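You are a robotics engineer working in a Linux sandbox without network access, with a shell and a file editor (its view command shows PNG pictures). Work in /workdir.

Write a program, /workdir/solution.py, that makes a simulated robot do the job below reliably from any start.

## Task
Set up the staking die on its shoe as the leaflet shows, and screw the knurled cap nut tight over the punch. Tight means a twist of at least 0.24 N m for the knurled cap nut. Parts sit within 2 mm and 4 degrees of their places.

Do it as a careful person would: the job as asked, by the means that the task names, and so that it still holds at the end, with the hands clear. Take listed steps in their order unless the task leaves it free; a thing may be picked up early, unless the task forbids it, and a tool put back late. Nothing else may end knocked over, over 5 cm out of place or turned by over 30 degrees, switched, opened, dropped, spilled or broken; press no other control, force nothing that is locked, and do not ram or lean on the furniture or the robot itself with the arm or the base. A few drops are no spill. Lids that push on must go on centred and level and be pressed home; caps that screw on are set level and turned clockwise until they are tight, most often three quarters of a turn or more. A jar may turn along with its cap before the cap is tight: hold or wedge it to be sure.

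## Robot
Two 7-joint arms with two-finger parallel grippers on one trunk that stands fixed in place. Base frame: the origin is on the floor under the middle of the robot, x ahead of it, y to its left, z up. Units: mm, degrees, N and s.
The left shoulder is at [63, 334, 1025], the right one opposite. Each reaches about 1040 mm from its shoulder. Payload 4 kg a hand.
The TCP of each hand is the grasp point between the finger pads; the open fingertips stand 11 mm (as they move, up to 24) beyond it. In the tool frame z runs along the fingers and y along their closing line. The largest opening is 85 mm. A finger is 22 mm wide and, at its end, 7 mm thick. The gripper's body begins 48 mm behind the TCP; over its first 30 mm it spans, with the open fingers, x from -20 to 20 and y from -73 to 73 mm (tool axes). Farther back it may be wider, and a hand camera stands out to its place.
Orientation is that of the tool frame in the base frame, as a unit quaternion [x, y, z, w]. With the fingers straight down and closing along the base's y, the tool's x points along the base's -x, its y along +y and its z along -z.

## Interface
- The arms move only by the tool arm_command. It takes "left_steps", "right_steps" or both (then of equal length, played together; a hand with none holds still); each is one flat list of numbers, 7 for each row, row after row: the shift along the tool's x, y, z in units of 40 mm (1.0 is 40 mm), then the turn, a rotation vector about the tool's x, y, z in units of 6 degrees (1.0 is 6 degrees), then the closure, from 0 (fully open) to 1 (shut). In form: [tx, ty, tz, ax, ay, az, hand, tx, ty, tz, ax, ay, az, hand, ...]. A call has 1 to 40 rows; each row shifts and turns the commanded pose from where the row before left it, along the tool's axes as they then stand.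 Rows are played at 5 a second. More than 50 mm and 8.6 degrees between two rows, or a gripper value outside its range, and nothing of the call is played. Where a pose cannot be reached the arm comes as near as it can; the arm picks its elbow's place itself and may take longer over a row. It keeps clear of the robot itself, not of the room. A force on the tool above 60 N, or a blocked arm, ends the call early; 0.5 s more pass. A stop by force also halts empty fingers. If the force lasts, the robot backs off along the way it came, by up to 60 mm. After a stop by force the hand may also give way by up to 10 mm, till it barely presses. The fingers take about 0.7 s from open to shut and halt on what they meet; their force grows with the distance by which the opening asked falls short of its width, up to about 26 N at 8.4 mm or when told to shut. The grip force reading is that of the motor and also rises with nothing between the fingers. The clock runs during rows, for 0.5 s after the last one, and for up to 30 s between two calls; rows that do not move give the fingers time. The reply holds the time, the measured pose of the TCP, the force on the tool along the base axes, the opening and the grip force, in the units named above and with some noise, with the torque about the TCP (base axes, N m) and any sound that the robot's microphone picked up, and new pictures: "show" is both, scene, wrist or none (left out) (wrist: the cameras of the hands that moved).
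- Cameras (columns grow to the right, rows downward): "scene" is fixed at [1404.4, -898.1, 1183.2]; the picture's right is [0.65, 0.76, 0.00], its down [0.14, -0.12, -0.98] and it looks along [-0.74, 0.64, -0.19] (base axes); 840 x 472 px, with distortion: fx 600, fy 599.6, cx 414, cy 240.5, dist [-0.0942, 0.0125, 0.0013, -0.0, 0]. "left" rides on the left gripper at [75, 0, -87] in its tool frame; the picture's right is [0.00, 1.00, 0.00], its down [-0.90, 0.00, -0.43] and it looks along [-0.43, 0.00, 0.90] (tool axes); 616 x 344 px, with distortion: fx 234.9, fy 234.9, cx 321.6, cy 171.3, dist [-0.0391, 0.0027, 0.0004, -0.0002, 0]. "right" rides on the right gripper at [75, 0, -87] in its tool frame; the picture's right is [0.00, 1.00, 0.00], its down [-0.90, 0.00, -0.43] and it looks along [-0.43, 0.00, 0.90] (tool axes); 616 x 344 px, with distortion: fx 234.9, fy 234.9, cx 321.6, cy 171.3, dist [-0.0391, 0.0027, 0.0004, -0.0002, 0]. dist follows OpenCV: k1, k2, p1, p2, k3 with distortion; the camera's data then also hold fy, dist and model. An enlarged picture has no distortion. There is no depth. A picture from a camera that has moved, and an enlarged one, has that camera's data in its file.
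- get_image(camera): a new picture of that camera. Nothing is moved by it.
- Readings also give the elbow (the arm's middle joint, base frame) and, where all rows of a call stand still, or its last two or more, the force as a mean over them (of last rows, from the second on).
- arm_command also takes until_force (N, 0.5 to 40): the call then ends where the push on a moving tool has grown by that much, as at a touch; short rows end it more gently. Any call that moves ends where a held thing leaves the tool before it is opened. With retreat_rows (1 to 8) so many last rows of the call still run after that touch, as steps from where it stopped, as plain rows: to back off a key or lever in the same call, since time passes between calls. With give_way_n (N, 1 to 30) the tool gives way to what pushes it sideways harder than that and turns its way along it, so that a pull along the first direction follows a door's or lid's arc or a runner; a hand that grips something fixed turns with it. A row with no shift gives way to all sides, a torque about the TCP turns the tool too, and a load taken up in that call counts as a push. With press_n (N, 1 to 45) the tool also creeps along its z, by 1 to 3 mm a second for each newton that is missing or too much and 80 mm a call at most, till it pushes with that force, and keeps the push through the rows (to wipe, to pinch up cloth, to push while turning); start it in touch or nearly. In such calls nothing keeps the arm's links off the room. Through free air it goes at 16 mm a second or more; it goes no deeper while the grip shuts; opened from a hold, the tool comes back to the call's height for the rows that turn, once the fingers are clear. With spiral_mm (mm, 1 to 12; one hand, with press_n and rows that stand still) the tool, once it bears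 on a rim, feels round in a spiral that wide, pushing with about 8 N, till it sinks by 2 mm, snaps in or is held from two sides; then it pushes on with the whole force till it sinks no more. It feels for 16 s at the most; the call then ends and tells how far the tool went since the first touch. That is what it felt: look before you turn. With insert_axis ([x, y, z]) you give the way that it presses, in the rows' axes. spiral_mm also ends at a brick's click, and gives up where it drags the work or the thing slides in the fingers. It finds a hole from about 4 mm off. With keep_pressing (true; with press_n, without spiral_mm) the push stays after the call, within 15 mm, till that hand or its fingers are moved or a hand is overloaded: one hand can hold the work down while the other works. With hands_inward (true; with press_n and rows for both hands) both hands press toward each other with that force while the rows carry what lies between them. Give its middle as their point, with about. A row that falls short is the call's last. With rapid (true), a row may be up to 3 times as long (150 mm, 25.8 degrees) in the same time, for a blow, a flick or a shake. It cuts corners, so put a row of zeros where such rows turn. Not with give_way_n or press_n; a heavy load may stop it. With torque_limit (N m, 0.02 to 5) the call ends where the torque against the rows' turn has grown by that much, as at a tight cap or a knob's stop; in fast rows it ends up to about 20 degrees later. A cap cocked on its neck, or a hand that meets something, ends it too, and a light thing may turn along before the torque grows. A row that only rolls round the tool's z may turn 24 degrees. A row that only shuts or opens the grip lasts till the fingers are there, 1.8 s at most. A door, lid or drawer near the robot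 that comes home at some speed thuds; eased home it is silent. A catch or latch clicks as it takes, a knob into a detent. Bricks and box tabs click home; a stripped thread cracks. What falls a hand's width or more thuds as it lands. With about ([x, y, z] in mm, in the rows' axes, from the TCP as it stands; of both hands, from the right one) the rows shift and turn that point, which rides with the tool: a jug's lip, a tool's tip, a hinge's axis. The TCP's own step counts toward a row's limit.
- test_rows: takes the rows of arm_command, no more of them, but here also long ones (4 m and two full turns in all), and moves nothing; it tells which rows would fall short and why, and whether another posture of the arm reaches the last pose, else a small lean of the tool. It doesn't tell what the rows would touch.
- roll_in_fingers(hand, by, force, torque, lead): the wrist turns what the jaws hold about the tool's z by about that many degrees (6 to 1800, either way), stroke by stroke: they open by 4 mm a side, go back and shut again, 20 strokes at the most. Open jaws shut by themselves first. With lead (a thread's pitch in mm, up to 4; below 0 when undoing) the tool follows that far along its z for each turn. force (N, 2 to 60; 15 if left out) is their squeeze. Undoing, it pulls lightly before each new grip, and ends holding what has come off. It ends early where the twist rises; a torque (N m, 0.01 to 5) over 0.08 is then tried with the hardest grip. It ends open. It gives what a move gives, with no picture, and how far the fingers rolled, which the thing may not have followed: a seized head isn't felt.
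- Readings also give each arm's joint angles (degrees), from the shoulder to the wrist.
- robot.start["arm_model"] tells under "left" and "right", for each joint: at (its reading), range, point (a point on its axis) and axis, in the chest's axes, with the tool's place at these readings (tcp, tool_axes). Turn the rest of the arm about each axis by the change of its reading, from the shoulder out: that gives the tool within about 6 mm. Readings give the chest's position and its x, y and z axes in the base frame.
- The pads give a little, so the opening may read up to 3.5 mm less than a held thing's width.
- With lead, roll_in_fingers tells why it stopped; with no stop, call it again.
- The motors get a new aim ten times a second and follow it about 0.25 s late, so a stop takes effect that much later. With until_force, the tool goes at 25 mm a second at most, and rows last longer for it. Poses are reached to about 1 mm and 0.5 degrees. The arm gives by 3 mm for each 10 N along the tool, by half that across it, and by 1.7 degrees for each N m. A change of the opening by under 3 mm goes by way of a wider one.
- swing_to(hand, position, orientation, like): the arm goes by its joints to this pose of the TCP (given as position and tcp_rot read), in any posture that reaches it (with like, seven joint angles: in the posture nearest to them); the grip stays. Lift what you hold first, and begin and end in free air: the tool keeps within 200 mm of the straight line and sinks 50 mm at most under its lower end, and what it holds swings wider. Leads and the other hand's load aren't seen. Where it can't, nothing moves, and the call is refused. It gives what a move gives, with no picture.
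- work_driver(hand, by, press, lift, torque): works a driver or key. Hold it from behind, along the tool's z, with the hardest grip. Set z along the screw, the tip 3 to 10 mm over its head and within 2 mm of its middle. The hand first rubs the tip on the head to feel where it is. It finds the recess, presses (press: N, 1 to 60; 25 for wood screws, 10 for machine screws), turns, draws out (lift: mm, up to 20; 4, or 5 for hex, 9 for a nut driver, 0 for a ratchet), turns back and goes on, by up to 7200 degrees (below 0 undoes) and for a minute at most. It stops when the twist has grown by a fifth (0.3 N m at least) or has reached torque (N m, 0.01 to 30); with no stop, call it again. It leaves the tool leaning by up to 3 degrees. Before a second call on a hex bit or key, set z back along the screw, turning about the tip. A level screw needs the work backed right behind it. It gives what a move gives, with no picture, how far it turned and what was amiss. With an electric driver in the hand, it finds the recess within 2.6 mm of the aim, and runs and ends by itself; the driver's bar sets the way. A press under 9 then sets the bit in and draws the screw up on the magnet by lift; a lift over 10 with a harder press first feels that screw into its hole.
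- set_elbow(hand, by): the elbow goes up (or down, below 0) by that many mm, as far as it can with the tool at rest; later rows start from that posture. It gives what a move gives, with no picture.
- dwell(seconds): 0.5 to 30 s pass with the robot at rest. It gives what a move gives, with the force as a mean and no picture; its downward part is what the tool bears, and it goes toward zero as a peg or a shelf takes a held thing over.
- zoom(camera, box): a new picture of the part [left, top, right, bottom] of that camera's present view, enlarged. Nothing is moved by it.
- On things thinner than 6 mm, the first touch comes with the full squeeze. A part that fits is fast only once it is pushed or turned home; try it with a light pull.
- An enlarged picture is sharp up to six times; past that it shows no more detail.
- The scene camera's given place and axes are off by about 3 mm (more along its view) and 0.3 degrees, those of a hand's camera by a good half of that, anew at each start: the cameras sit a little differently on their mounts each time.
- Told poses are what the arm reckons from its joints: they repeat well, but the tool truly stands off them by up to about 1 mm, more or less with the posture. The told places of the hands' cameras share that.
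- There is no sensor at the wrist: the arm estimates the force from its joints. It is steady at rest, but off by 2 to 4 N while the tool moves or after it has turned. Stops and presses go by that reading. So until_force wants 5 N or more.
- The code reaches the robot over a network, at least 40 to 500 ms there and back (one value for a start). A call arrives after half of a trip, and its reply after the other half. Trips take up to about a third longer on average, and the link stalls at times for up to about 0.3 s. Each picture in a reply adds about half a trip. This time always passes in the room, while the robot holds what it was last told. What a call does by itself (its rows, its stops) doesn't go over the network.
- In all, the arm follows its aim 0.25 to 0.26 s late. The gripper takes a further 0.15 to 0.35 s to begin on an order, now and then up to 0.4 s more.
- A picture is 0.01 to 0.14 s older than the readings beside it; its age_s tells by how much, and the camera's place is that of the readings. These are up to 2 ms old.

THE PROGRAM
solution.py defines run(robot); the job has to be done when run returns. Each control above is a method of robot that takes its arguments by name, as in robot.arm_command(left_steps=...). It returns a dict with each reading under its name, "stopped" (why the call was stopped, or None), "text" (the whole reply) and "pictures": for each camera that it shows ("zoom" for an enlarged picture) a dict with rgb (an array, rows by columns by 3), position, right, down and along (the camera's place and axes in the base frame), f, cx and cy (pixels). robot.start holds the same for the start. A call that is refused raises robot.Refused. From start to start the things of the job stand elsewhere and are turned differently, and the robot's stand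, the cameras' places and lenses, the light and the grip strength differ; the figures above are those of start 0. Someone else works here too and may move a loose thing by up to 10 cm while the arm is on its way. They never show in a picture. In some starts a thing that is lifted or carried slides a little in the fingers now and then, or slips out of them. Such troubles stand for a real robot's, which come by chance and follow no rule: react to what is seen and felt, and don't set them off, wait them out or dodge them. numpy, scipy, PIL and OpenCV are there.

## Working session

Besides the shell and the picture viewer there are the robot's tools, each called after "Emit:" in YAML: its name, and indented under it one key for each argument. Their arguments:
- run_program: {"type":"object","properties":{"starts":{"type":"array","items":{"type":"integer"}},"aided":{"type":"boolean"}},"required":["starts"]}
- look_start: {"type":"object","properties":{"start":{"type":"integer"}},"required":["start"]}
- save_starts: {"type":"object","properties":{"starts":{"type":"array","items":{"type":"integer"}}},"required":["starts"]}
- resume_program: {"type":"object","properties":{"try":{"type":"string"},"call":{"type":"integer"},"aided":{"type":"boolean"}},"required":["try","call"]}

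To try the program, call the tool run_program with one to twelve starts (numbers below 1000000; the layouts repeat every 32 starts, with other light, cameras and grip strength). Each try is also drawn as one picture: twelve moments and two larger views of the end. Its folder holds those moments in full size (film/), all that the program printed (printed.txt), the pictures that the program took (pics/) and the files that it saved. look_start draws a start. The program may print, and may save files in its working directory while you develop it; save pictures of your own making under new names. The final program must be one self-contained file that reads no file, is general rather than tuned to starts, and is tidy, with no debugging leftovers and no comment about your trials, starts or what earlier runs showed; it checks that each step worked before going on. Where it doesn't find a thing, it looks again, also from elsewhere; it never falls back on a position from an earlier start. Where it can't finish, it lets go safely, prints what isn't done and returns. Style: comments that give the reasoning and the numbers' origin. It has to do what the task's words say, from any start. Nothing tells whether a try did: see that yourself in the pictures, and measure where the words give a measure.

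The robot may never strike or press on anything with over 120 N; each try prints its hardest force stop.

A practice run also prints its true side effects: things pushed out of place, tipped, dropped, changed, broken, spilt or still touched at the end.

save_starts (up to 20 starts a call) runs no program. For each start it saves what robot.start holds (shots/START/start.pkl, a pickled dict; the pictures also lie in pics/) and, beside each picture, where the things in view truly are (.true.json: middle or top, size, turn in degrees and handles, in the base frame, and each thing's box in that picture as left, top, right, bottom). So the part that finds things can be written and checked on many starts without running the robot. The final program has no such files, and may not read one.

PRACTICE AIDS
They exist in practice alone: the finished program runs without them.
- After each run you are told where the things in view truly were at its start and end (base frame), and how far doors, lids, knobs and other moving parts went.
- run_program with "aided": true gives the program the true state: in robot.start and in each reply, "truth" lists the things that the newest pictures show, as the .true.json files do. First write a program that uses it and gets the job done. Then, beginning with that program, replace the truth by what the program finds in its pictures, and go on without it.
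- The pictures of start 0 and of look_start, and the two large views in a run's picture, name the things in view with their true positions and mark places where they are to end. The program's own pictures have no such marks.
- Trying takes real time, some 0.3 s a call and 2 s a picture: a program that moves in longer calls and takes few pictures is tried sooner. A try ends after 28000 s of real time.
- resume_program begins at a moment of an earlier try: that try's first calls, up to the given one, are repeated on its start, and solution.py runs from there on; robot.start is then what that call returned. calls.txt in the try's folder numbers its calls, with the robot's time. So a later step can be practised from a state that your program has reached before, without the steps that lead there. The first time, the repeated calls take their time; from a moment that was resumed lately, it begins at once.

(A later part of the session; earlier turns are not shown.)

```bash
cd /workdir && cat src/30_pictures.py src/40_search.py src/45_bench.py
```

```text
# ---------------------------------------------------------------------------
# Pictures, and fitting a shape's edges to theirs
# ---------------------------------------------------------------------------

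def told_pose(picture):
    axes = np.column_stack([picture["right"], picture["down"], picture["along"]])
    return pose(Rotation.from_matrix(axes).as_matrix(), picture["position"])


class Mount:
    """How a camera truly sits, seen from its told pose."""

    def __init__(self):
        self.error = np.eye(4)


class View:
    """An enlarged (so undistorted) picture: its edges to a fraction of a pixel, and its classes of colour."""

    def __init__(self, picture, mount, covers=np.zeros((0, 4))):
        self.rgb, self.f = picture["rgb"], picture["f"]
        self.centre = np.array([picture["cx"], picture["cy"]])
        self.size = np.array(self.rgb.shape[1::-1])
        self.told, self.mount = told_pose(picture), mount
        self.covers = covers  # the fingers, as balls
        smooth = cv2.GaussianBlur(self.rgb.astype(np.float32), (0, 0), 0.9)
        self.find_edges(smooth)
        self.class_colours(smooth)

    def find_edges(self, smooth):
        gy, gx = np.gradient(smooth, axis=(0, 1))
        xx, xy, yy = (gx * gx).sum(2), (gx * gy).sum(2), (gy * gy).sum(2)
        slope = np.sqrt((xx + yy + np.hypot(xx - yy, 2 * xy)) / 2)
        grain = max(np.quantile(slope, 0.35), 0.3)  # most of any picture is flat
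        v, u = np.nonzero(slope > 2.7 * grain)
        way = np.arctan2(2 * xy[v, u], xx[v, u] - yy[v, u]) / 2
        normal, here = np.column_stack([np.cos(way), np.sin(way)]), slope[v, u]
        back, on = (ndimage.map_coordinates(slope, [v + s * normal[:, 1], u + s * normal[:, 0]], order=1, cval=1e9)
                    for s in (-1, 1))
        crest = (here > back) & (here >= on)
        offset = (on - back)[crest] / (4 * here - 2 * back - 2 * on)[crest]
        self.normals = normal[crest]
        self.edgels = np.column_stack([u, v])[crest] + offset[:, None] * self.normals
        self.strengths = 1 - 2.2 * grain / here[crest]
        self.strong = np.flatnonzero(self.strengths > 0.55)

    def class_colours(self, smooth):
        """The bench's hue lies near 147 degrees, the collars' near 3, the nest's near 18 and the brass's near 45."""
        hue, saturation, value = cv2.split(cv2.cvtColor(smooth, cv2.COLOR_RGB2HSV))
        hue, vivid = (hue + 20) % 360 - 20, saturation * value / (value + 15)  # noise tints the darkest pixels
        classes = {"green": (hue > 95) & (hue < 180) & (vivid > 0.14), "red": (hue < 12) & (vivid > 0.3),
                   "orange": (hue < 32) & (vivid > 0.3), "brass": (hue <= 95) & (vivid > 0.27),
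                   "other": vivid > 0.35, "bleached": value > 240, "grey": value > 90}
        self.tints = np.select(list(classes.values()), [TINTS.index(name) for name in classes]).astype(np.uint8)

    @cached_property
    def gaps(self):
        """For eight directions, every pixel's distance (in quarter pixels) from a strong edge that runs that way."""
        blank = np.ones((8, *self.size[::-1]), np.uint8)
        u, v = np.round(self.edgels[self.strong]).astype(int).T
        way = np.floor(heading(self.normals[self.strong]) / 22.5).astype(int) + 4
        blank[way % 8, v, u] = blank[(way + 1) % 8, v, u] = 0
        return np.array([np.minimum(4 * cv2.distanceTransform(b, cv2.DIST_L2, 3), 255) for b in blank], np.uint8)

    @property
    def camera(self):
        return self.told @ self.mount.error

    @property
    def eye(self):
        return self.camera[:3, 3]

    def project(self, points):
        local = (points - self.eye) @ self.camera[:3, :3]
        return self.centre + self.f * local[..., :2] / np.maximum(local[..., 2:], 1)

    def rays(self, pixels):
        flat = (pixels - self.centre) / self.f
        return np.concatenate([flat, np.ones_like(flat[..., :1])], -1) @ self.camera[:3, :3].T

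    def inside(self, pixels):
        return np.all((pixels > 2) & (pixels < self.size - 3), -1)

    def tints_at(self, points):
        """The class of colour in which each point shows, and whether it is in the picture at all."""
        pixels = self.project(points)
        index = np.clip(pixels + 0.5, 0, self.size - 1).astype(int)
        return self.tints[index[..., 1], index[..., 0]], self.inside(pixels)

    def frames(self, centres, radius):
        """Which balls of this radius reach into the picture."""
        depth = (centres - self.eye) @ self.camera[:3, 2]
        beyond = (np.abs(self.project(centres) - self.size / 2) - self.size / 2).max(-1)
        return (depth > 30) & (beyond * depth < radius * self.f)

    def sees(self, points, others=()):
        """Which points are in the picture, hidden neither by the fingers nor by the other things."""
        balls = self.covers[:, :3] - self.eye
        along = unit(points - self.eye) @ balls.T
        touched = (along ** 2 > (balls ** 2).sum(1) - self.covers[:, 3] ** 2) & (along > 0)
        covered = (touched & (along < np.linalg.norm(points - self.eye, axis=1)[:, None])).any(1)
        seen = self.inside(self.project(points)) & ~covered
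        for thing in others:
            seen[seen] = ~thing.hides(points[seen], self.eye)
        return seen

    def edges_of(self, shape, T, others=()):
        edges = shape.edges(carry(inverse(T), self.eye[None])[0])
        return edges[self.sees(carry(T, edges[:, :3]), others)]

    def likeness(self, shape, T, blur):
        """For many poses at once: how much of the shape's sketch lies within `blur` mm of an edge, and in view."""
        centres = shape.centre(T)
        sketch = shape.sketch(((self.eye - centres)[:, None] @ T[:, :3, :3])[:, 0])
        local = (inverse(self.camera) @ T).astype(np.float32)
        (x, y, z), (dx, dy, dz) = (np.moveaxis(local[:, :3, :3] @ np.swapaxes(part, 1, 2), 1, 0)
                                   for part in (sketch[..., :3], sketch[..., 3:]))
        z = np.maximum(z + local[:, 2, 3:], 1)
        x, y = (x + local[:, 0, 3:]) / z, (y + local[:, 1, 3:]) / z
        way = (np.arctan2(dy - y * dz, dx - x * dz) * (8 / np.pi) + 8.5).astype(int) % 8
        u, v = ((a * self.f + float(c + 0.5)).astype(int) for a, c in zip((x, y), self.centre))
        inside = (u > 2) & (v > 2) & (u < self.size[0] - 3) & (v < self.size[1] - 3)
        gap = self.gaps[way, v * inside, u * inside] / (4 * np.maximum(float(blur * self.f) / z, 1.2))
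        tints, shown = self.tints_at(carry(T, shape.filling))
        colour = ((shape.tints[tints] * shown).sum(1) + 0.5) / (shown.sum(1) + 1)
        return (np.maximum(1 - gap ** 2 / 4, 0) ** 2 * inside).mean(1) * colour, inside.mean(1)

    def match(self, edges, T, step, reach):
        """Pair each edgel within reach (mm) with the nearest model edge that runs its way.

        Metal shows only some of its edges at a time. Going from the picture to
        the model, the missing ones pull at nothing. Gives, for each pair, the
        model point, the gap in mm, the direction in space that closes it, and
        the mm of edge that the pair stands for.
        """
        points = carry(T, edges[:, :3])
        pixels = self.project(points)
        along = unit(self.project(points + 0.1 * edges[:, 3:6] @ T[:3, :3].T) - pixels)
        across = along[:, ::-1] * [-1, 1]
        scale = self.f / np.maximum((points - self.eye) @ self.camera[:3, 2], 1)
        far = np.median(scale) * (reach + step)
        near = np.flatnonzero(np.all((self.edgels > pixels.min(0) - far) & (self.edgels < pixels.max(0) + far), 1))
        tree = cKDTree(pixels)
        near = near[tree.query(self.edgels[near], distance_upper_bound=1.5 * far)[1] < len(pixels)]
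        _, index = tree.query(self.edgels[near], 6)
        gap = (self.edgels[near, None] - pixels[index]) / scale[index, None]
        off, slid = (gap * across[index]).sum(2), np.abs((gap * along[index]).sum(2))
        askew = np.abs((self.normals[near, None] * along[index]).sum(2))
        cost = np.where((askew < 0.42) & (slid < 0.75 * step + 0.3 * reach), np.abs(off) + 0.2 * slid, np.inf)
        good = np.flatnonzero(cost.min(1) < reach + 0.1 * step)
        best = cost[good].argmin(1)
        index, off, askew = index[good, best], off[good, best], askew[good, best]
        n = across[index]
        way = np.column_stack([n, -(n * (pixels[index] - self.centre)).sum(1) / self.f]) @ self.camera[:3, :3].T
        weight = self.strengths[near[good]] * (1 - (askew / 0.45) ** 2) / scale[index]
        return index, off, way, weight

    def bears_out(self, shape, T, edges, others):
        """For each of these edges of the shape, from 0 to 1: how well it shows, on a thing of the right colour."""
        blur = max(0.3, np.linalg.norm(shape.centre(T) - self.eye) / self.f)
        index, off, _, weight = self.match(edges, T, shape.step, 2.5 * blur)
        borne = np.bincount(index, weight * np.exp(-0.5 * (off / blur) ** 2), len(edges)) / (0.7 * shape.step)
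        filling = carry(T, shape.filling)
        colour = np.append(shape.tints[self.tints_at(filling)[0]][self.sees(filling, others)], 0.8).mean()
        return colour * np.minimum(ndimage.uniform_filter1d(borne, 3), 1)


# share: of the shape's edges, how much shows. merit: mm of edge explained, less a little for each one missing.
Sighting = namedtuple("Sighting", "pose share merit")
LEVEL = (0.05, 0.05, 20, 20, 20, 20)  # leeway of a thing that stands flat


def fit(shape, T, views, others=(), within=2.0, slack=0.3, leeway=(20,) * 6, axes=np.eye(3), mounts=(),
        size_known=0.4):
    """Refine a pose that is right to about `within` mm, and with it the given camera mounts.

    `leeway` is how far the pose may be off: in degrees about and in mm along
    the given axes. Each view gets a shift of its own: `slack` mm across it,
    and along it as much as makes the shape look `size_known` mm larger or
    smaller, so that depth comes from where the views cross.
    """
    def weights(frame, spreads):
        return frame @ np.diag(np.asarray(spreads, float) ** -2) @ frame.T

    ranges = [np.linalg.norm(shape.centre(T) - view.eye) for view in views]
    # A hand's camera is told to about 1.7 mm and 0.17 degrees.
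    prior = block_diag(weights(axes, leeway[:3]), weights(axes, leeway[3:]),
                       *[weights(pointing(shape.centre(T) - view.eye)[:3, :3],
                                 (slack, slack, slack + size_known * far / shape.size.max()))
                         for view, far in zip(views, ranges)],
                       *[weights(np.eye(6), [0.17] * 3 + [1.7] * 3) for _ in mounts])
    total, first_mount = np.zeros(len(prior)), 6 + 3 * len(views)
    shifts = total[6:first_mount].reshape(-1, 3)
    for level, width in enumerate(np.geomspace(within, 0.12, 6)):
        if level in (0, 3):
            edges = [view.edges_of(shape, T, others) for view in views]
            useful = [i for i in range(len(views)) if len(edges[i]) >= 12]
        for _ in range(3):
            middle = shape.centre(T)
            H, g = prior.copy(), -prior @ total
            for i in useful:
                view, own = views[i], np.r_[0:6, 6 + 3 * i:9 + 3 * i]
                blur = max(width, 0.7 * ranges[i] / view.f)
                index, off, way, weight = view.match(edges[i], shift(shifts[i]) @ T, shape.step, 2.5 * blur)
                points = carry(T, edges[i][index, :3])
                J = np.hstack([np.radians(np.cross(points - middle, way)), way, way])
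                if view.mount in mounts:
                    own = np.r_[own, first_mount + 6 * mounts.index(view.mount) + np.arange(6)]
                    back = -view.camera[:3, :3]
                    J = np.hstack([J, np.radians(np.cross(points - view.eye, way)) @ back, way @ back])
                weight = weight * np.exp(-0.5 * (off / blur) ** 2) / (0.1 + 4 * blur ** 2)
                H[np.ix_(own, own)] += J.T @ (J * weight[:, None])
                g[own] += J.T @ (weight * off)
            step = np.linalg.solve(H, g)
            total += step
            T = shift(middle + step[3:6]) @ turn(step[:3]) @ shift(-middle) @ T
            for mount, by in zip(mounts, step[first_mount:].reshape(-1, 6)):
                mount.error = mount.error @ shift(by[3:]) @ turn(by[:3])
    borne = np.concatenate([[]] + [views[i].bears_out(shape, shift(shifts[i]) @ T, edges[i], others) for i in useful])
    return Sighting(T, borne.sum() / (len(borne) + 0.15 * len(shape.rims)), shape.step * (borne - 0.15).sum())


# ---------------------------------------------------------------------------
# Finding things
# ---------------------------------------------------------------------------

def likeness(shape, T, views, blur):
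    """Share of the shape's edges that the views bear out, for many poses; one that is barely in view gets less."""
    found, shown = np.zeros(len(T)), np.full(len(T), 0.4)
    centres = shape.centre(T)
    for view in views:
        framed = view.frames(centres, shape.size.max() / 3)
        if framed.any():
            here = view.likeness(shape, T[framed], blur)
            found[framed] += here[0]
            shown[framed] += here[1]
    return found / shown


def support(shape, T, views, others):
    """Like likeness(), but for one pose, with every edge, and leaving out what other things hide."""
    found, shown = 0.0, 0.25
    for view in views:
        edges = view.edges_of(shape, T, others)
        if len(edges) < 12:
            continue
        blur = max(0.25, 0.8 * np.linalg.norm(shape.centre(T) - view.eye) / view.f)
        index, off, _, weight = view.match(edges, T, shape.step, 2.5 * blur)
        borne = np.bincount(index, weight * np.exp(-0.5 * (off / blur) ** 2), len(edges)) / shape.step
        filling = carry(T, shape.filling)
        colour = np.append(shape.tints[view.tints_at(filling)[0]][view.sees(filling, others)], 0.7).mean()
        share = min(1.0, 2 * len(edges) / len(shape.rims))
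        found += share * colour * np.minimum(ndimage.uniform_filter1d(borne, 3), 1).mean()
        shown += share
    return found / shown


def guess_from_edges(shape, clues, floor, count):
    """Poses that lay a random edge of the shape on a random clue (a line of sight and the plane of its edge).

    That leaves the way it rests and its height to chance: flat on the bench
    for half of them, the others propped up on something.
    """
    eye, ray, plane = np.split(clues[RANDOM.integers(len(clues), size=count)], 3, 1)
    propped = shape.loose * RANDOM.choice([0, 1, 3], count, p=[0.5, 0.35, 0.15])
    T = turn(RANDOM.normal(0, 9, (count, 3)), propped) @ shape.rests[RANDOM.integers(len(shape.rests), size=count)]
    edge = shape.sketch(T[:, 2, :3])[np.arange(count), RANDOM.integers(shape.sketches.shape[1], size=count)]
    along = (T[:, :3, :3] @ edge[:, 3:, None])[..., 0]
    slant = -plane[:, 2] * along[:, 2] / (np.hypot(*plane[:, :2].T) * np.hypot(*along[:, :2].T) + 1e-9)
    aside = RANDOM.choice([-1, 1], count) * np.degrees(np.arccos(np.clip(slant, -1, 1)))
    T = turn(Z, heading(plane) - heading(along) + aside) @ T
    point = (T[:, :3, :3] @ edge[:, :3, None])[..., 0]
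    height = RANDOM.normal(floor, 0.5 if shape.loose else 6, count) + propped ** 1.5 * RANDOM.uniform(0, 16, count)
    height += point[:, 2] - shape.lowest(T)
    T[:, :3, 3] = eye + ray * ((height - eye[:, 2]) / ray[:, 2])[:, None] - point
    return T


def jiggle(shape, T, by):
    """Random poses near these, moved by about `by` mm at the shape's ends; what stands fixed stays level."""
    centres = shape.centre(T)
    step = RANDOM.normal(0, by, (len(T), 6)) * (RANDOM.random((len(T), 6)) < 0.6)
    step *= 1 if shape.loose else [0, 0, 1, 1, 1, 0.5]
    return shift(centres + step[:, 3:]) @ turn(step[:, :3], np.degrees(2.5 / shape.size.max())) @ shift(-centres) @ T


def alike(shape, T, other):
    """Which poses are much the same as the other one."""
    near = np.linalg.norm(shape.centre(T) - shape.centre(other), axis=-1) < 0.2 * shape.size.max()
    return near & (angle(T[..., :3, 2], other[:3, 2]) < 25) & (shape.loose | (T[..., :3, 0] @ other[:3, 0] > 0))


def climb(shape, T, views):
    """Let the likeliest guesses settle on the edges, ever fewer of them ever more finely; gives the distinct best."""
    blurs = np.geomspace(1.5 + shape.size.max() / 60, 0.7 + shape.size.max() / 300, 8)
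    score = likeness(shape, T, views, blurs[0])
    for blur, count in zip(blurs, (500, 250, 120, 60, 30, 16, 10, 8)):
        order, kept = np.argsort(-score), []
        while count <= 60 and len(order) and len(kept) < count:
            kept.append(order[0])
            order = order[~alike(shape, T[order], T[order[0]])]
        T = T[kept or order[:count]]
        for _ in range(1 if count > 120 else 3):
            brood = np.repeat(T, 6 if count > 60 else 20, 0)
            brood = np.concatenate([T[:, None], jiggle(shape, brood, 0.7 * blur).reshape(len(T), -1, 4, 4)], 1)
            score = likeness(shape, brood.reshape(-1, 4, 4), views, blur).reshape(len(T), -1)
            T, score = brood[np.arange(len(T)), score.argmax(1)], score.max(1)
    order = np.argsort(-score)
    return T[order], score[order]


def bench_height(views):
    """The height at which the views agree best on where the bench's green ends."""
    def discord(z):
        points = grid(np.arange(200, 1000, 7), np.arange(-450, 450, 7), [z])
        tints, shown = np.array([view.tints_at(points) for view in views]).transpose(1, 0, 2)
        green, shown = (shown * (tints == GREEN)).sum(0, dtype=float), shown.sum(0, dtype=float)
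        return ((green * (shown - green)).sum() + 50) / ((green * (shown - 1)).sum() + 1)
    return min(min(np.arange(560, 960, 20), key=discord) + np.arange(-14, 15, 2), key=discord)


def clues_in(view, floor, things):
    """Eye, line of sight and plane of each strong edge near the bench's green that none of the things explains."""
    green = cv2.erode((view.tints == GREEN).astype(np.uint8), np.ones((5, 5)))
    away = cv2.distanceTransform(1 - green, cv2.DIST_L2, 3) * (view.eye[2] - floor) / view.f
    unclaimed = ((away < 120) | (view.size[0] * (view.eye[2] - floor) / view.f < 300)).astype(np.uint8)
    for thing in things:
        if thing.shape is LEAFLET:  # its drawings would pass for parts
            outline = cv2.convexHull(view.project(carry(thing.pose, LEAFLET.corners)).astype(np.int32))
            cv2.polylines(cv2.fillConvexPoly(unclaimed, outline, 0), [outline], True, 0, 12)
        elif view.frames(thing.centre, thing.shape.size.max() / 2):
            reach = (1 + thing.shape.step / 2) * view.f / np.linalg.norm(thing.centre - view.eye)
            for u, v in view.project(carry(thing.pose, view.edges_of(thing.shape, thing.pose)[:, :3])):
                cv2.circle(unclaimed, (round(u), round(v)), round(reach), 0, -1)
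    at, normals = view.edgels[view.strong], view.normals[view.strong]
    rays, ahead = view.rays(at), view.rays(at + normals[:, ::-1] * [-1, 1])
    keep = (unclaimed[tuple(at.astype(int).T[::-1])] > 0) & (rays[:, 2] < -0.1)
    return np.hstack([0 * rays + view.eye, rays, unit(np.cross(rays, ahead))])[keep]


class Bench:
    """What is known of the bench and of all that stands on it."""

    CELL, CORNER, CELLS = 4, np.array([60, -600]), (290, 320)  # a map of all that the hands can reach

    def __init__(self, level):
        self.level, self.things = level, []
        self.cells = grid(*map(np.arange, self.CELLS)) * self.CELL + self.CORNER
        self.bare, self.strange = np.zeros((2, len(self.cells)), bool)
        self.inland = np.zeros(self.CELLS)  # mm from the bench's edge
        self.clutter = []  # (height, map of distances) of things that have no model
        self.wall = (Y, np.inf)

    def others(self, *skip):
        return [thing for thing in self.things if thing not in skip]

    def read(self, chart, points):
        index = np.clip((points[..., :2] - self.CORNER) / self.CELL + 0.5, 0, np.subtract(self.CELLS, 1)).astype(int)
        return chart[index[..., 0], index[..., 1]]

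    def room(self, balls, skip=()):
        """For sets of balls (..., n, 4): how far each set stays from everything, up to 25 mm."""
        flat = balls.reshape(-1, 4)
        points, radii = flat[:, :3], flat[:, 3]
        above = points[:, 2] - self.level
        gap = np.minimum(above, self.wall[1] - points @ self.wall[0])
        for height, distances in self.clutter:
            gap = np.minimum(gap, np.hypot(self.read(distances, points), np.maximum(above - height, 0)))
        gap -= radii
        for thing in self.others(*skip):
            corners = carry(thing.pose, thing.shape.corners)
            near = np.flatnonzero(points[:, 2] - radii < corners[:, 2].max() + 25)
            gap[near] = np.minimum(gap[near], thing.room(flat[near]))
        return np.minimum(gap.reshape(balls.shape[:-1]).min(-1), 25)

    def chart(self, views):
        """Note where the views show bare bench, and where something that no known thing explains."""
        points = as_balls(self.cells, self.level)
        bare, strange = np.zeros_like(self.bare), np.zeros_like(self.bare)
        for view in views:
            tints, shown = view.tints_at(points)
            bare |= shown & (tints == GREEN)
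        self.bare |= ndimage.binary_opening(bare.reshape(self.CELLS), iterations=3).ravel()
        outline = cv2.convexHull(np.argwhere(self.bare.reshape(self.CELLS))[:, ::-1].astype(np.int32))
        top = cv2.fillConvexPoly(np.zeros(self.CELLS, np.uint8), outline, 1)
        self.inland = ndimage.distance_transform_edt(np.pad(top, 1))[1:-1, 1:-1] * self.CELL
        doubtful = (self.inland.ravel() > 15) & ~bare
        for thing in self.things:
            doubtful[doubtful] = thing.room(as_balls(points[doubtful])) > 10
        for view in views:
            strange[doubtful] |= view.sees(points[doubtful], self.things)
        self.strange = (self.strange & doubtful) | strange
        blobs, _ = ndimage.label(ndimage.binary_opening(self.strange.reshape(self.CELLS), np.ones((4, 4))))
        areas = np.bincount(blobs.ravel())[blobs] * (blobs > 0) * self.CELL ** 2
        # A small thing is taken for as tall as a collar, one larger than a hand for as tall as the leaflet.
        self.clutter = [(height, ndimage.distance_transform_edt(areas <= least) * self.CELL)
                        for least, height in ((0, 42), (12000, 270)) if areas.max() > least]

    def find(self, shape, views, near, radius, skip=(), rounds=3):
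        """The best sighting of a shape within a radius of a point. `skip` are things that may have moved."""
        others = self.others(*skip)

        def possible(T, give):
            filling = as_balls(carry(T, shape.filling[:8]))
            good = np.linalg.norm((shape.centre(T) - near)[:, :2], axis=1) < radius
            good &= shape.lowest(T) > self.level - give - (6 if shape.loose else 25)
            for thing in others:
                good[good] = thing.room(filling[good].reshape(-1, 4)).reshape(-1, 8).mean(1) > -give
            return good

        clues = np.vstack([clues_in(view, self.level, others) for view in views])
        aside = np.linalg.norm(np.cross(near - clues[:, :3], unit(clues[:, 3:6])), axis=1)
        clues = clues[aside < radius + shape.size.max() / 2]
        sightings = [Sighting(None, 0.0, -np.inf)]
        for _ in range(rounds if len(clues) > 10 else 0):
            guesses = guess_from_edges(shape, clues, self.level, min(4000 + 2 * len(clues), 16000))
            guesses = guesses[possible(guesses, 3)]
            if not len(guesses):
                continue
            poses, scores = climb(shape, guesses, views)
            scores *= possible(poses, 1)
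            for T in poses[scores > 0.7 * scores.max()][:4 if shape.loose else 2]:
                framing = [view for view in views if view.frames(shape.centre(T), shape.size.max() / 3)]
                leeway = (20,) * 6 if shape.loose else LEVEL
                sightings.append(fit(shape, T, framing, others, 1 + shape.step / 2, leeway=leeway))
            if max(sighting.share for sighting in sightings) > 0.85 * shape.usual:
                break
        best = max(sighting.share for sighting in sightings)
        return max((s for s in sightings if s.share >= 0.75 * best), key=lambda s: s.merit)
```

```bash
cd /workdir && cat src/70_grasps.py src/80_eyes.py
```

```text
# ---------------------------------------------------------------------------
# Choosing grasps
# ---------------------------------------------------------------------------

class Grips:
    """All ways to pinch a shape by one pair of faces.

    `frame` lies midway between the faces with its y along the closing line,
    and `half` is half their size along its x and z. `poses` holds the tool in
    the shape's frame, by lean and depth; `costs` grow as the pads cover less.
    """

    def __init__(self, shape, width, frame, half, cost=0.0, leans=np.arange(-180, 180, 7.5)):
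        self.shape, self.width = shape, width
        tip = fingertip(width)
        lean, depth = grid(leans, [1, 2.5, 4, 6, 9, 12]).T
        tools = turn(Y, lean + 180) @ shift(np.outer(depth - tip, Z))
        face = carry(inverse(tools), grid(np.linspace(-1, 1, 9) * half[0], [0], np.linspace(-1, 1, 9) * half[1]))
        covered = ((np.abs(face[..., 0]) < 11.5) & (face[..., 2] < tip)).mean(1)
        hand = carry_balls(frame @ tools, hand_balls(width)[PAD_BALLS:])
        clear = (shape.distance(hand[..., :3], holes=False) - hand[..., 3]).min(1) > 1
        good = clear & (covered > 0.5)
        self.poses, self.costs = (frame @ tools)[good], (cost + 8 * (1 - covered) ** 2 + depth / 100)[good]


def by_the_ends(shape, cost):
    return Grips(shape, shape.size[2], shift(shape.middle) @ turn(X, 90), (5, 5), cost, leans=[0])


# Off its middle, a plate's weight turns it in the fingers; hence the costs.
GRIPS = {
    BUSH: [Grips(BUSH, 28, shift([0, 0, 17.5]), (5, 5.5)), by_the_ends(BUSH, 2)],
    NEST: [Grips(NEST, 56, shift([x, 0, 5]), (11, 5), abs(x) / 10) for x in (0, -20, 20)]
    + [Grips(NEST, 10, shift([0, 21, 5]) @ turn(X, -90), (11, 6), 3)],
    COLLAR: [Grips(COLLAR, 28, shift([0, 0, z]), (5, 10)) for z in (28, 20)] + [by_the_ends(COLLAR, 2)],
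    PLATE: [Grips(PLATE, 52, shift([x, 0, 7]), (11, 7), abs(x) / 10) for x in (0, -20, 20, -45, 45)]
    + [Grips(PLATE, 14, shift([x, 16, 7]) @ turn(X, -90), (11, 9), 4) for x in (-32, 32)],
    PUNCH: [Grips(PUNCH, 18, shift([0, 0, 57]), (4, 5)), Grips(PUNCH, 10, shift([0, 0, 37]), (4, 10), 1),
            by_the_ends(PUNCH, 5)],
    NUT: [Grips(NUT, 35.6, shift([0, 0, 15]), (6, 8)), by_the_ends(NUT, 2)],
}
LEAST_GAP = 3.5  # between an open finger and the part


def twins(shape, T):
    """The poses in which the shape looks and fits as in T; for a round one, the first has its y level."""
    if not shape.round:
        return T @ turn(Z, [0, 180])
    turned = T @ turn(Z, heading(T[2, :3]) + np.arange(0, 360, 15))
    return np.concatenate([turned, turned @ shift(2 * shape.middle) @ turn(X, 180)]) if shape is COLLAR else turned


def backed_off(tools):
    """Where the hand stands before it reaches in and after it has let go."""
    return tools @ shift([0, 0, -45])


def price(arms, part, tools, balls, rise):
    """What it costs each arm to have its hand at each of the poses, and the postures: (arms, n) and (arms, n, 7).

    The hand must be clear there, on its way back along the fingers, and on
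    its way up by `rise`.
    """
    bench = arms[0].bench
    room = (tools[:, 2, :3] @ balls[:, :3].T - balls[:, 3]).min(1) + tools[:, 2, 3] - bench.level
    room[tools[:, 2, 2] > 0.05] = -1
    for up, back in ((0, 0), (0, 12), (0, 28), (0, 45), (rise / 3, 0), (2 * rise / 3, 0), (rise, 0)):
        good = room > 1
        moved = shift(up * Z) @ tools[good] @ shift(-back * Z)
        room[good] = np.minimum(room[good], bench.room(carry_balls(moved, balls), [part]))
    good = room > 1
    costs, postures = np.full((len(arms), len(tools)), np.inf), np.zeros((len(arms), len(tools), 7))
    for i, arm in enumerate(arms if good.any() else []):
        postures[i, good], costs[i, good] = arm.stances(tools[good], backed_off(tools[good]),
                                                        shift(rise * Z) @ tools[good])
    # The punch goes in best from a hand that lies nearly level: then its camera sees point and hole from the side.
    lean = angle(tools[:, :3, 2], -Z) - 70 * (part.shape is PUNCH and rise > LIFT)
    return costs + (lean / 45) ** 2 + 2.5 / np.maximum(room, 1) ** 1.5, postures


LIFT = 30  # how far a part is lifted before it is carried, and lowered on to the bench
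Move = namedtuple("Move", "cost arm grips tool posture")


def prices(arms, part, T, rise):
    """price() for every grip on the part, were it at T: by pair of faces, then (arm, grip, twin)."""
    tables, places = [], twins(part.shape, T)
    for grips in GRIPS[part.shape]:
        tools = (places @ grips.poses[:, None]).reshape(-1, 4, 4)
        costs, postures = price(arms, part, tools, hand_balls(grips.width, LEAST_GAP), rise)
        form = (len(arms), len(grips.poses), len(places))
        tables.append((tools.reshape(*form[1:], 4, 4), costs.reshape(form), postures.reshape(*form, 7)))
    return tables


def best_move(arms, shape, picks, puts):
    """The cheapest grasp that serves both for picking up and for putting down, from two tables of prices()."""
    best = Move(np.inf, None, None, None, None)
    for grips, (tools, pick, first), (_, put, second) in zip(GRIPS[shape], picks, puts):
        for a, g in np.argwhere(np.isfinite(pick.min(2) + put.min(2))):
            way = np.abs(first[a, g, :, None] - second[a, g]).max(2)
            total = (pick[a, g, :, None] + put[a, g] + way / 250).min(1) + grips.costs[g]
            if total.min() < best.cost:
                best = Move(total.min(), arms[a], grips, tools[g, total.argmin()], first[a, g, total.argmin()])
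    return best


# ---------------------------------------------------------------------------
# Looking
# ---------------------------------------------------------------------------

def slanted(azimuth, tilt):
    return (turn(Z, azimuth) @ turn(Y, tilt))[..., :3, 2]


class Eyes:
    """Points the hands' cameras, and keeps the bench's things up to date."""

    def __init__(self, arms, bench):
        self.arms, self.bench = arms, bench
        self.shoe = None

    def look(self, points, far, toward, arms, skip=(), avoid=(), wrist=None):
        """Bring a camera about `far` mm from the points, on the side `toward` but not on those in `avoid`."""
        middle = points.mean(0)
        farther, azimuth, tilt = grid([1, 1.3, 1.7, 2.3], np.arange(0, 360, 30), [8, 20, 32, 45]).T
        ways = slanted(azimuth, tilt)
        eyes = middle + (far * farther)[:, None] * ways
        hidden = np.zeros(len(eyes) * len(points), bool)
        for thing in self.bench.others(*skip):
            hidden |= thing.hides(np.tile(points, (len(eyes), 1)), np.repeat(eyes, len(points), 0))
        cost = angle(ways, toward) / 12 + 2.5 * farther + 5 * hidden.reshape(len(eyes), -1).mean(1)
        for way in avoid:
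            cost += np.maximum(35 - angle(ways, way), 0) / 3
        tools = (shift(eyes) @ pointing(ways))[:, None] @ turn(Z, np.arange(0, 360, 30)) @ turn(X, 180) @ inverse(SIGHT)
        tools, cost = tools.reshape(-1, 4, 4), np.repeat(cost, 12)
        hand = np.vstack([finger_balls(85, fingertip(85))[::3], BODY_BALLS])
        choices = []
        for batch in np.array_split(np.argsort(cost), 8):
            if choices and cost[batch[0]] + 1.5 > min(choice[0] for choice in choices):
                break
            batch = batch[self.bench.room(carry_balls(tools[batch], hand)) > 24]
            for arm in arms if len(batch) else []:
                postures, strain = arm.stances(tools[batch])
                total = cost[batch] + strain + np.abs(postures - arm.joints).max(1) / 70 + 1.5 * arm.parked
                if wrist is not None:
                    total += np.abs(postures[:, 6] - wrist) / 20
                choices += [(total[i], arm, tools[batch[i]], postures[i]) for i in np.flatnonzero(np.isfinite(total))]
        if not choices:
            raise Mishap("no camera can be brought to see it")
        _, arm, tool, posture = min(choices, key=lambda choice: choice[0])
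        arm.other.park()
        arm.travel(tool, posture)
        if arm.width < 80:
            arm.grip(85)
        return arm

    def sweep(self):
        """Views of all within reach, from four places of each hand above everything on the bench."""
        views = []
        for station in range(4):
            for arm in sorted(self.arms, key=lambda arm: arm.outward * arm.pose[1, 3]):
                lens = shift([380 + 110 * station, 160 * arm.outward, 1190]) @ turn(Y, -8 - 9 * station) @ turn(X, 180)
                arm.travel(lens @ inverse(LENS))
                views += [arm.zoom([left, 45, left + 257, 188]) for left in (70, 316)]
        for arm in self.arms:
            arm.park()
        return views

    def add(self, shape, views, near, radius, least=0.65):
        sighting = self.bench.find(shape, views, near, radius)
        if sighting.share < least * shape.usual:
            return None
        self.bench.things.append(Thing(shape, sighting.pose))
        return self.bench.things[-1]

    def survey(self, shapes):
        """Find the bench, the leaflet, the shoe and the racks, and roughly the loose parts."""
        bench, views, ceiling = self.bench, [], self.bench.level
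        for _ in range(3):
            bench.level, bench.things = ceiling, []
            views += self.sweep()
            bench.level = bench_height(views)
            ahead = np.array([600, 0, bench.level])
            leaflets = [self.add(LEAFLET, views, ahead, 700) for _ in range(2)]  # the next job has one too
            self.shoe = self.add(SHOE, views, ahead, 500)
            if self.shoe:
                break
        else:
            raise Stuck("the shoe is nowhere to be seen")
        bench.level = self.shoe.pose[2, 3]
        for leaflet in filter(None, leaflets):
            # The wall is somewhere behind the leaflet's stand, which reaches 125 mm back from the board's middle.
            back = self.shoe.pose[:3, 1] * np.sign(self.shoe.pose[:3, 1] @ (leaflet.centre - self.shoe.centre))
            bench.wall = (back, leaflet.centre @ back + 200)
        self.calibrate(views)
        for shape in (PEG_RACK, RIB_RACK):
            self.add(shape, views, self.shoe.centre, 450)
        for shape in sorted(shapes, key=lambda shape: shape.round):
            self.add(shape, views, self.shoe.centre, 420, least=0.5)
        bench.chart(views)

    def calibrate(self, views):
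        """Find how the cameras sit: the shoe must show in one place however the hands turn round it."""
        corners, close = carry(self.shoe.pose, SHOE.corners), []
        for arm in self.arms:
            home = heading(arm.kinematics.shoulder - self.shoe.centre)
            for aside, tilt, wrist in ((80, 30, -120), (0, 40, 0), (-80, 30, 120)):
                self.look(corners, 260, slanted(home + aside, tilt), [arm], [self.shoe], wrist=wrist)
                close.append(arm.picture(carry(self.shoe.pose, SHOE.rims[::20, :3]), 5))
        far = [view for view in views if view.frames(self.shoe.centre, 0)]
        sighting = fit(SHOE, self.shoe.pose, close + far, self.bench.others(self.shoe), 5,
                       leeway=LEVEL, mounts=[arm.mount for arm in self.arms])
        self.shoe.pose, self.bench.level = sighting.pose, sighting.pose[2, 3]

    def inspect(self, part):
        """Look closely at a part from two sides and put its pose right; False if it isn't there."""
        shape, centre, close, wide = part.shape, part.centre, [], []
        nearest = min((arm.kinematics.shoulder - centre for arm in self.arms), key=np.linalg.norm)
        lying = shape.round and abs(part.pose[2, 2]) < 0.7  # then look at both of its ends
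        across = heading(part.pose[:3, 2]) if lying else heading(nearest) + RANDOM.uniform(70, 110)
        for azimuth in (across, across + 180):
            arm = self.look(carry(part.pose, shape.balls[::6, :3]), 210, slanted(azimuth, 28), self.arms, [part],
                            [view.eye - centre for view in close])
            close.append(arm.picture(carry(part.pose, shape.corners), 12))
            wide.append(arm.picture(centre[None], 110))
        sighting = self.bench.find(shape, close, centre, 12 + shape.size.max() / 4, [part])
        kept = fit(shape, part.pose, close, self.bench.others(part))
        sighting = max(sighting, kept, key=lambda s: s.merit)
        found = sighting.share > 0.55 * shape.usual
        if found:
            part.pose = sighting.pose
        else:
            self.bench.things.remove(part)
        self.bench.chart(wide)
        return found

    def check_load(self, arm):
        """See how the part sits in the fingers: it can have slid along the pads and turned about the closing line."""
        part, shape = arm.load, arm.load.shape
        view = arm.picture(carry(arm.pose @ arm.held, shape.corners), 10)
        pinch = shift((fingertip(arm.span) - 5) * Z)
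        x, z, tilt = grid(np.arange(-10, 11, 1.0), np.arange(-10, 11, 2.0), np.arange(-36, 37, 3.0)).T
        slid = arm.pose @ pinch @ shift(np.column_stack([x, 0 * x, z])) @ turn(Y, tilt) @ inverse(pinch) @ arm.held
        scores = likeness(shape, slid, [view], 0.8)
        sighting = max((fit(shape, T, [view], self.bench.others(part), 1.5, 0.1, (0.5, 20, 0.5, 10, 1, 10),
                            arm.pose[:3, :3], size_known=0.05) for T in (arm.pose @ arm.held, slid[scores.argmax()])),
                       key=lambda s: s.merit)
        if sighting.share < 0.4 * shape.usual:
            raise Mishap("it does not show in the fingers as it should")
        part.pose, arm.held = sighting.pose, inverse(arm.pose) @ sighting.pose

    def search(self, shape, near, turn_no):
        """Look for a part that isn't where it was: first round that place, then over the whole bench."""
        views, centres = [], [near]
        if turn_no % 3 == 1 or near is None:
            views, centres = self.sweep(), []
        elif turn_no % 3 == 2:
            centres = carry(self.shoe.pose, grid([-200, 0, 200], [-100, 100], [0]))
        for centre in centres:
            patch = np.append(centre[:2], self.bench.level + 15) + grid([-70, 0, 70], [-70, 0, 70], [0])
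            sides = []
            for azimuth in RANDOM.uniform(0, 360) + np.array([0, 180]):
                arm = self.look(patch, 340, slanted(azimuth, 22), self.arms, avoid=sides)
                views.append(arm.picture(patch, 50))
                sides.append(views[-1].eye - centre)
        if len(centres) == 1:
            return self.add(shape, views, near, 260, least=0.45)
        return self.add(shape, views, self.shoe.centre, 480, least=0.45)

    def locate(self, shape, settled):
        """A part of this shape that is not among the settled ones, freshly and closely seen."""
        near = None
        for turn_no in range(-1, 6):
            known = [thing for thing in self.bench.others(*settled) if thing.shape is shape]
            part = known[-1] if known and turn_no < 0 else self.search(shape, near, turn_no)
            if part:
                near = part.centre if near is None else near
                if self.inspect(part):
                    return part
        raise Stuck(f"the {shape.name} is nowhere to be seen")
```

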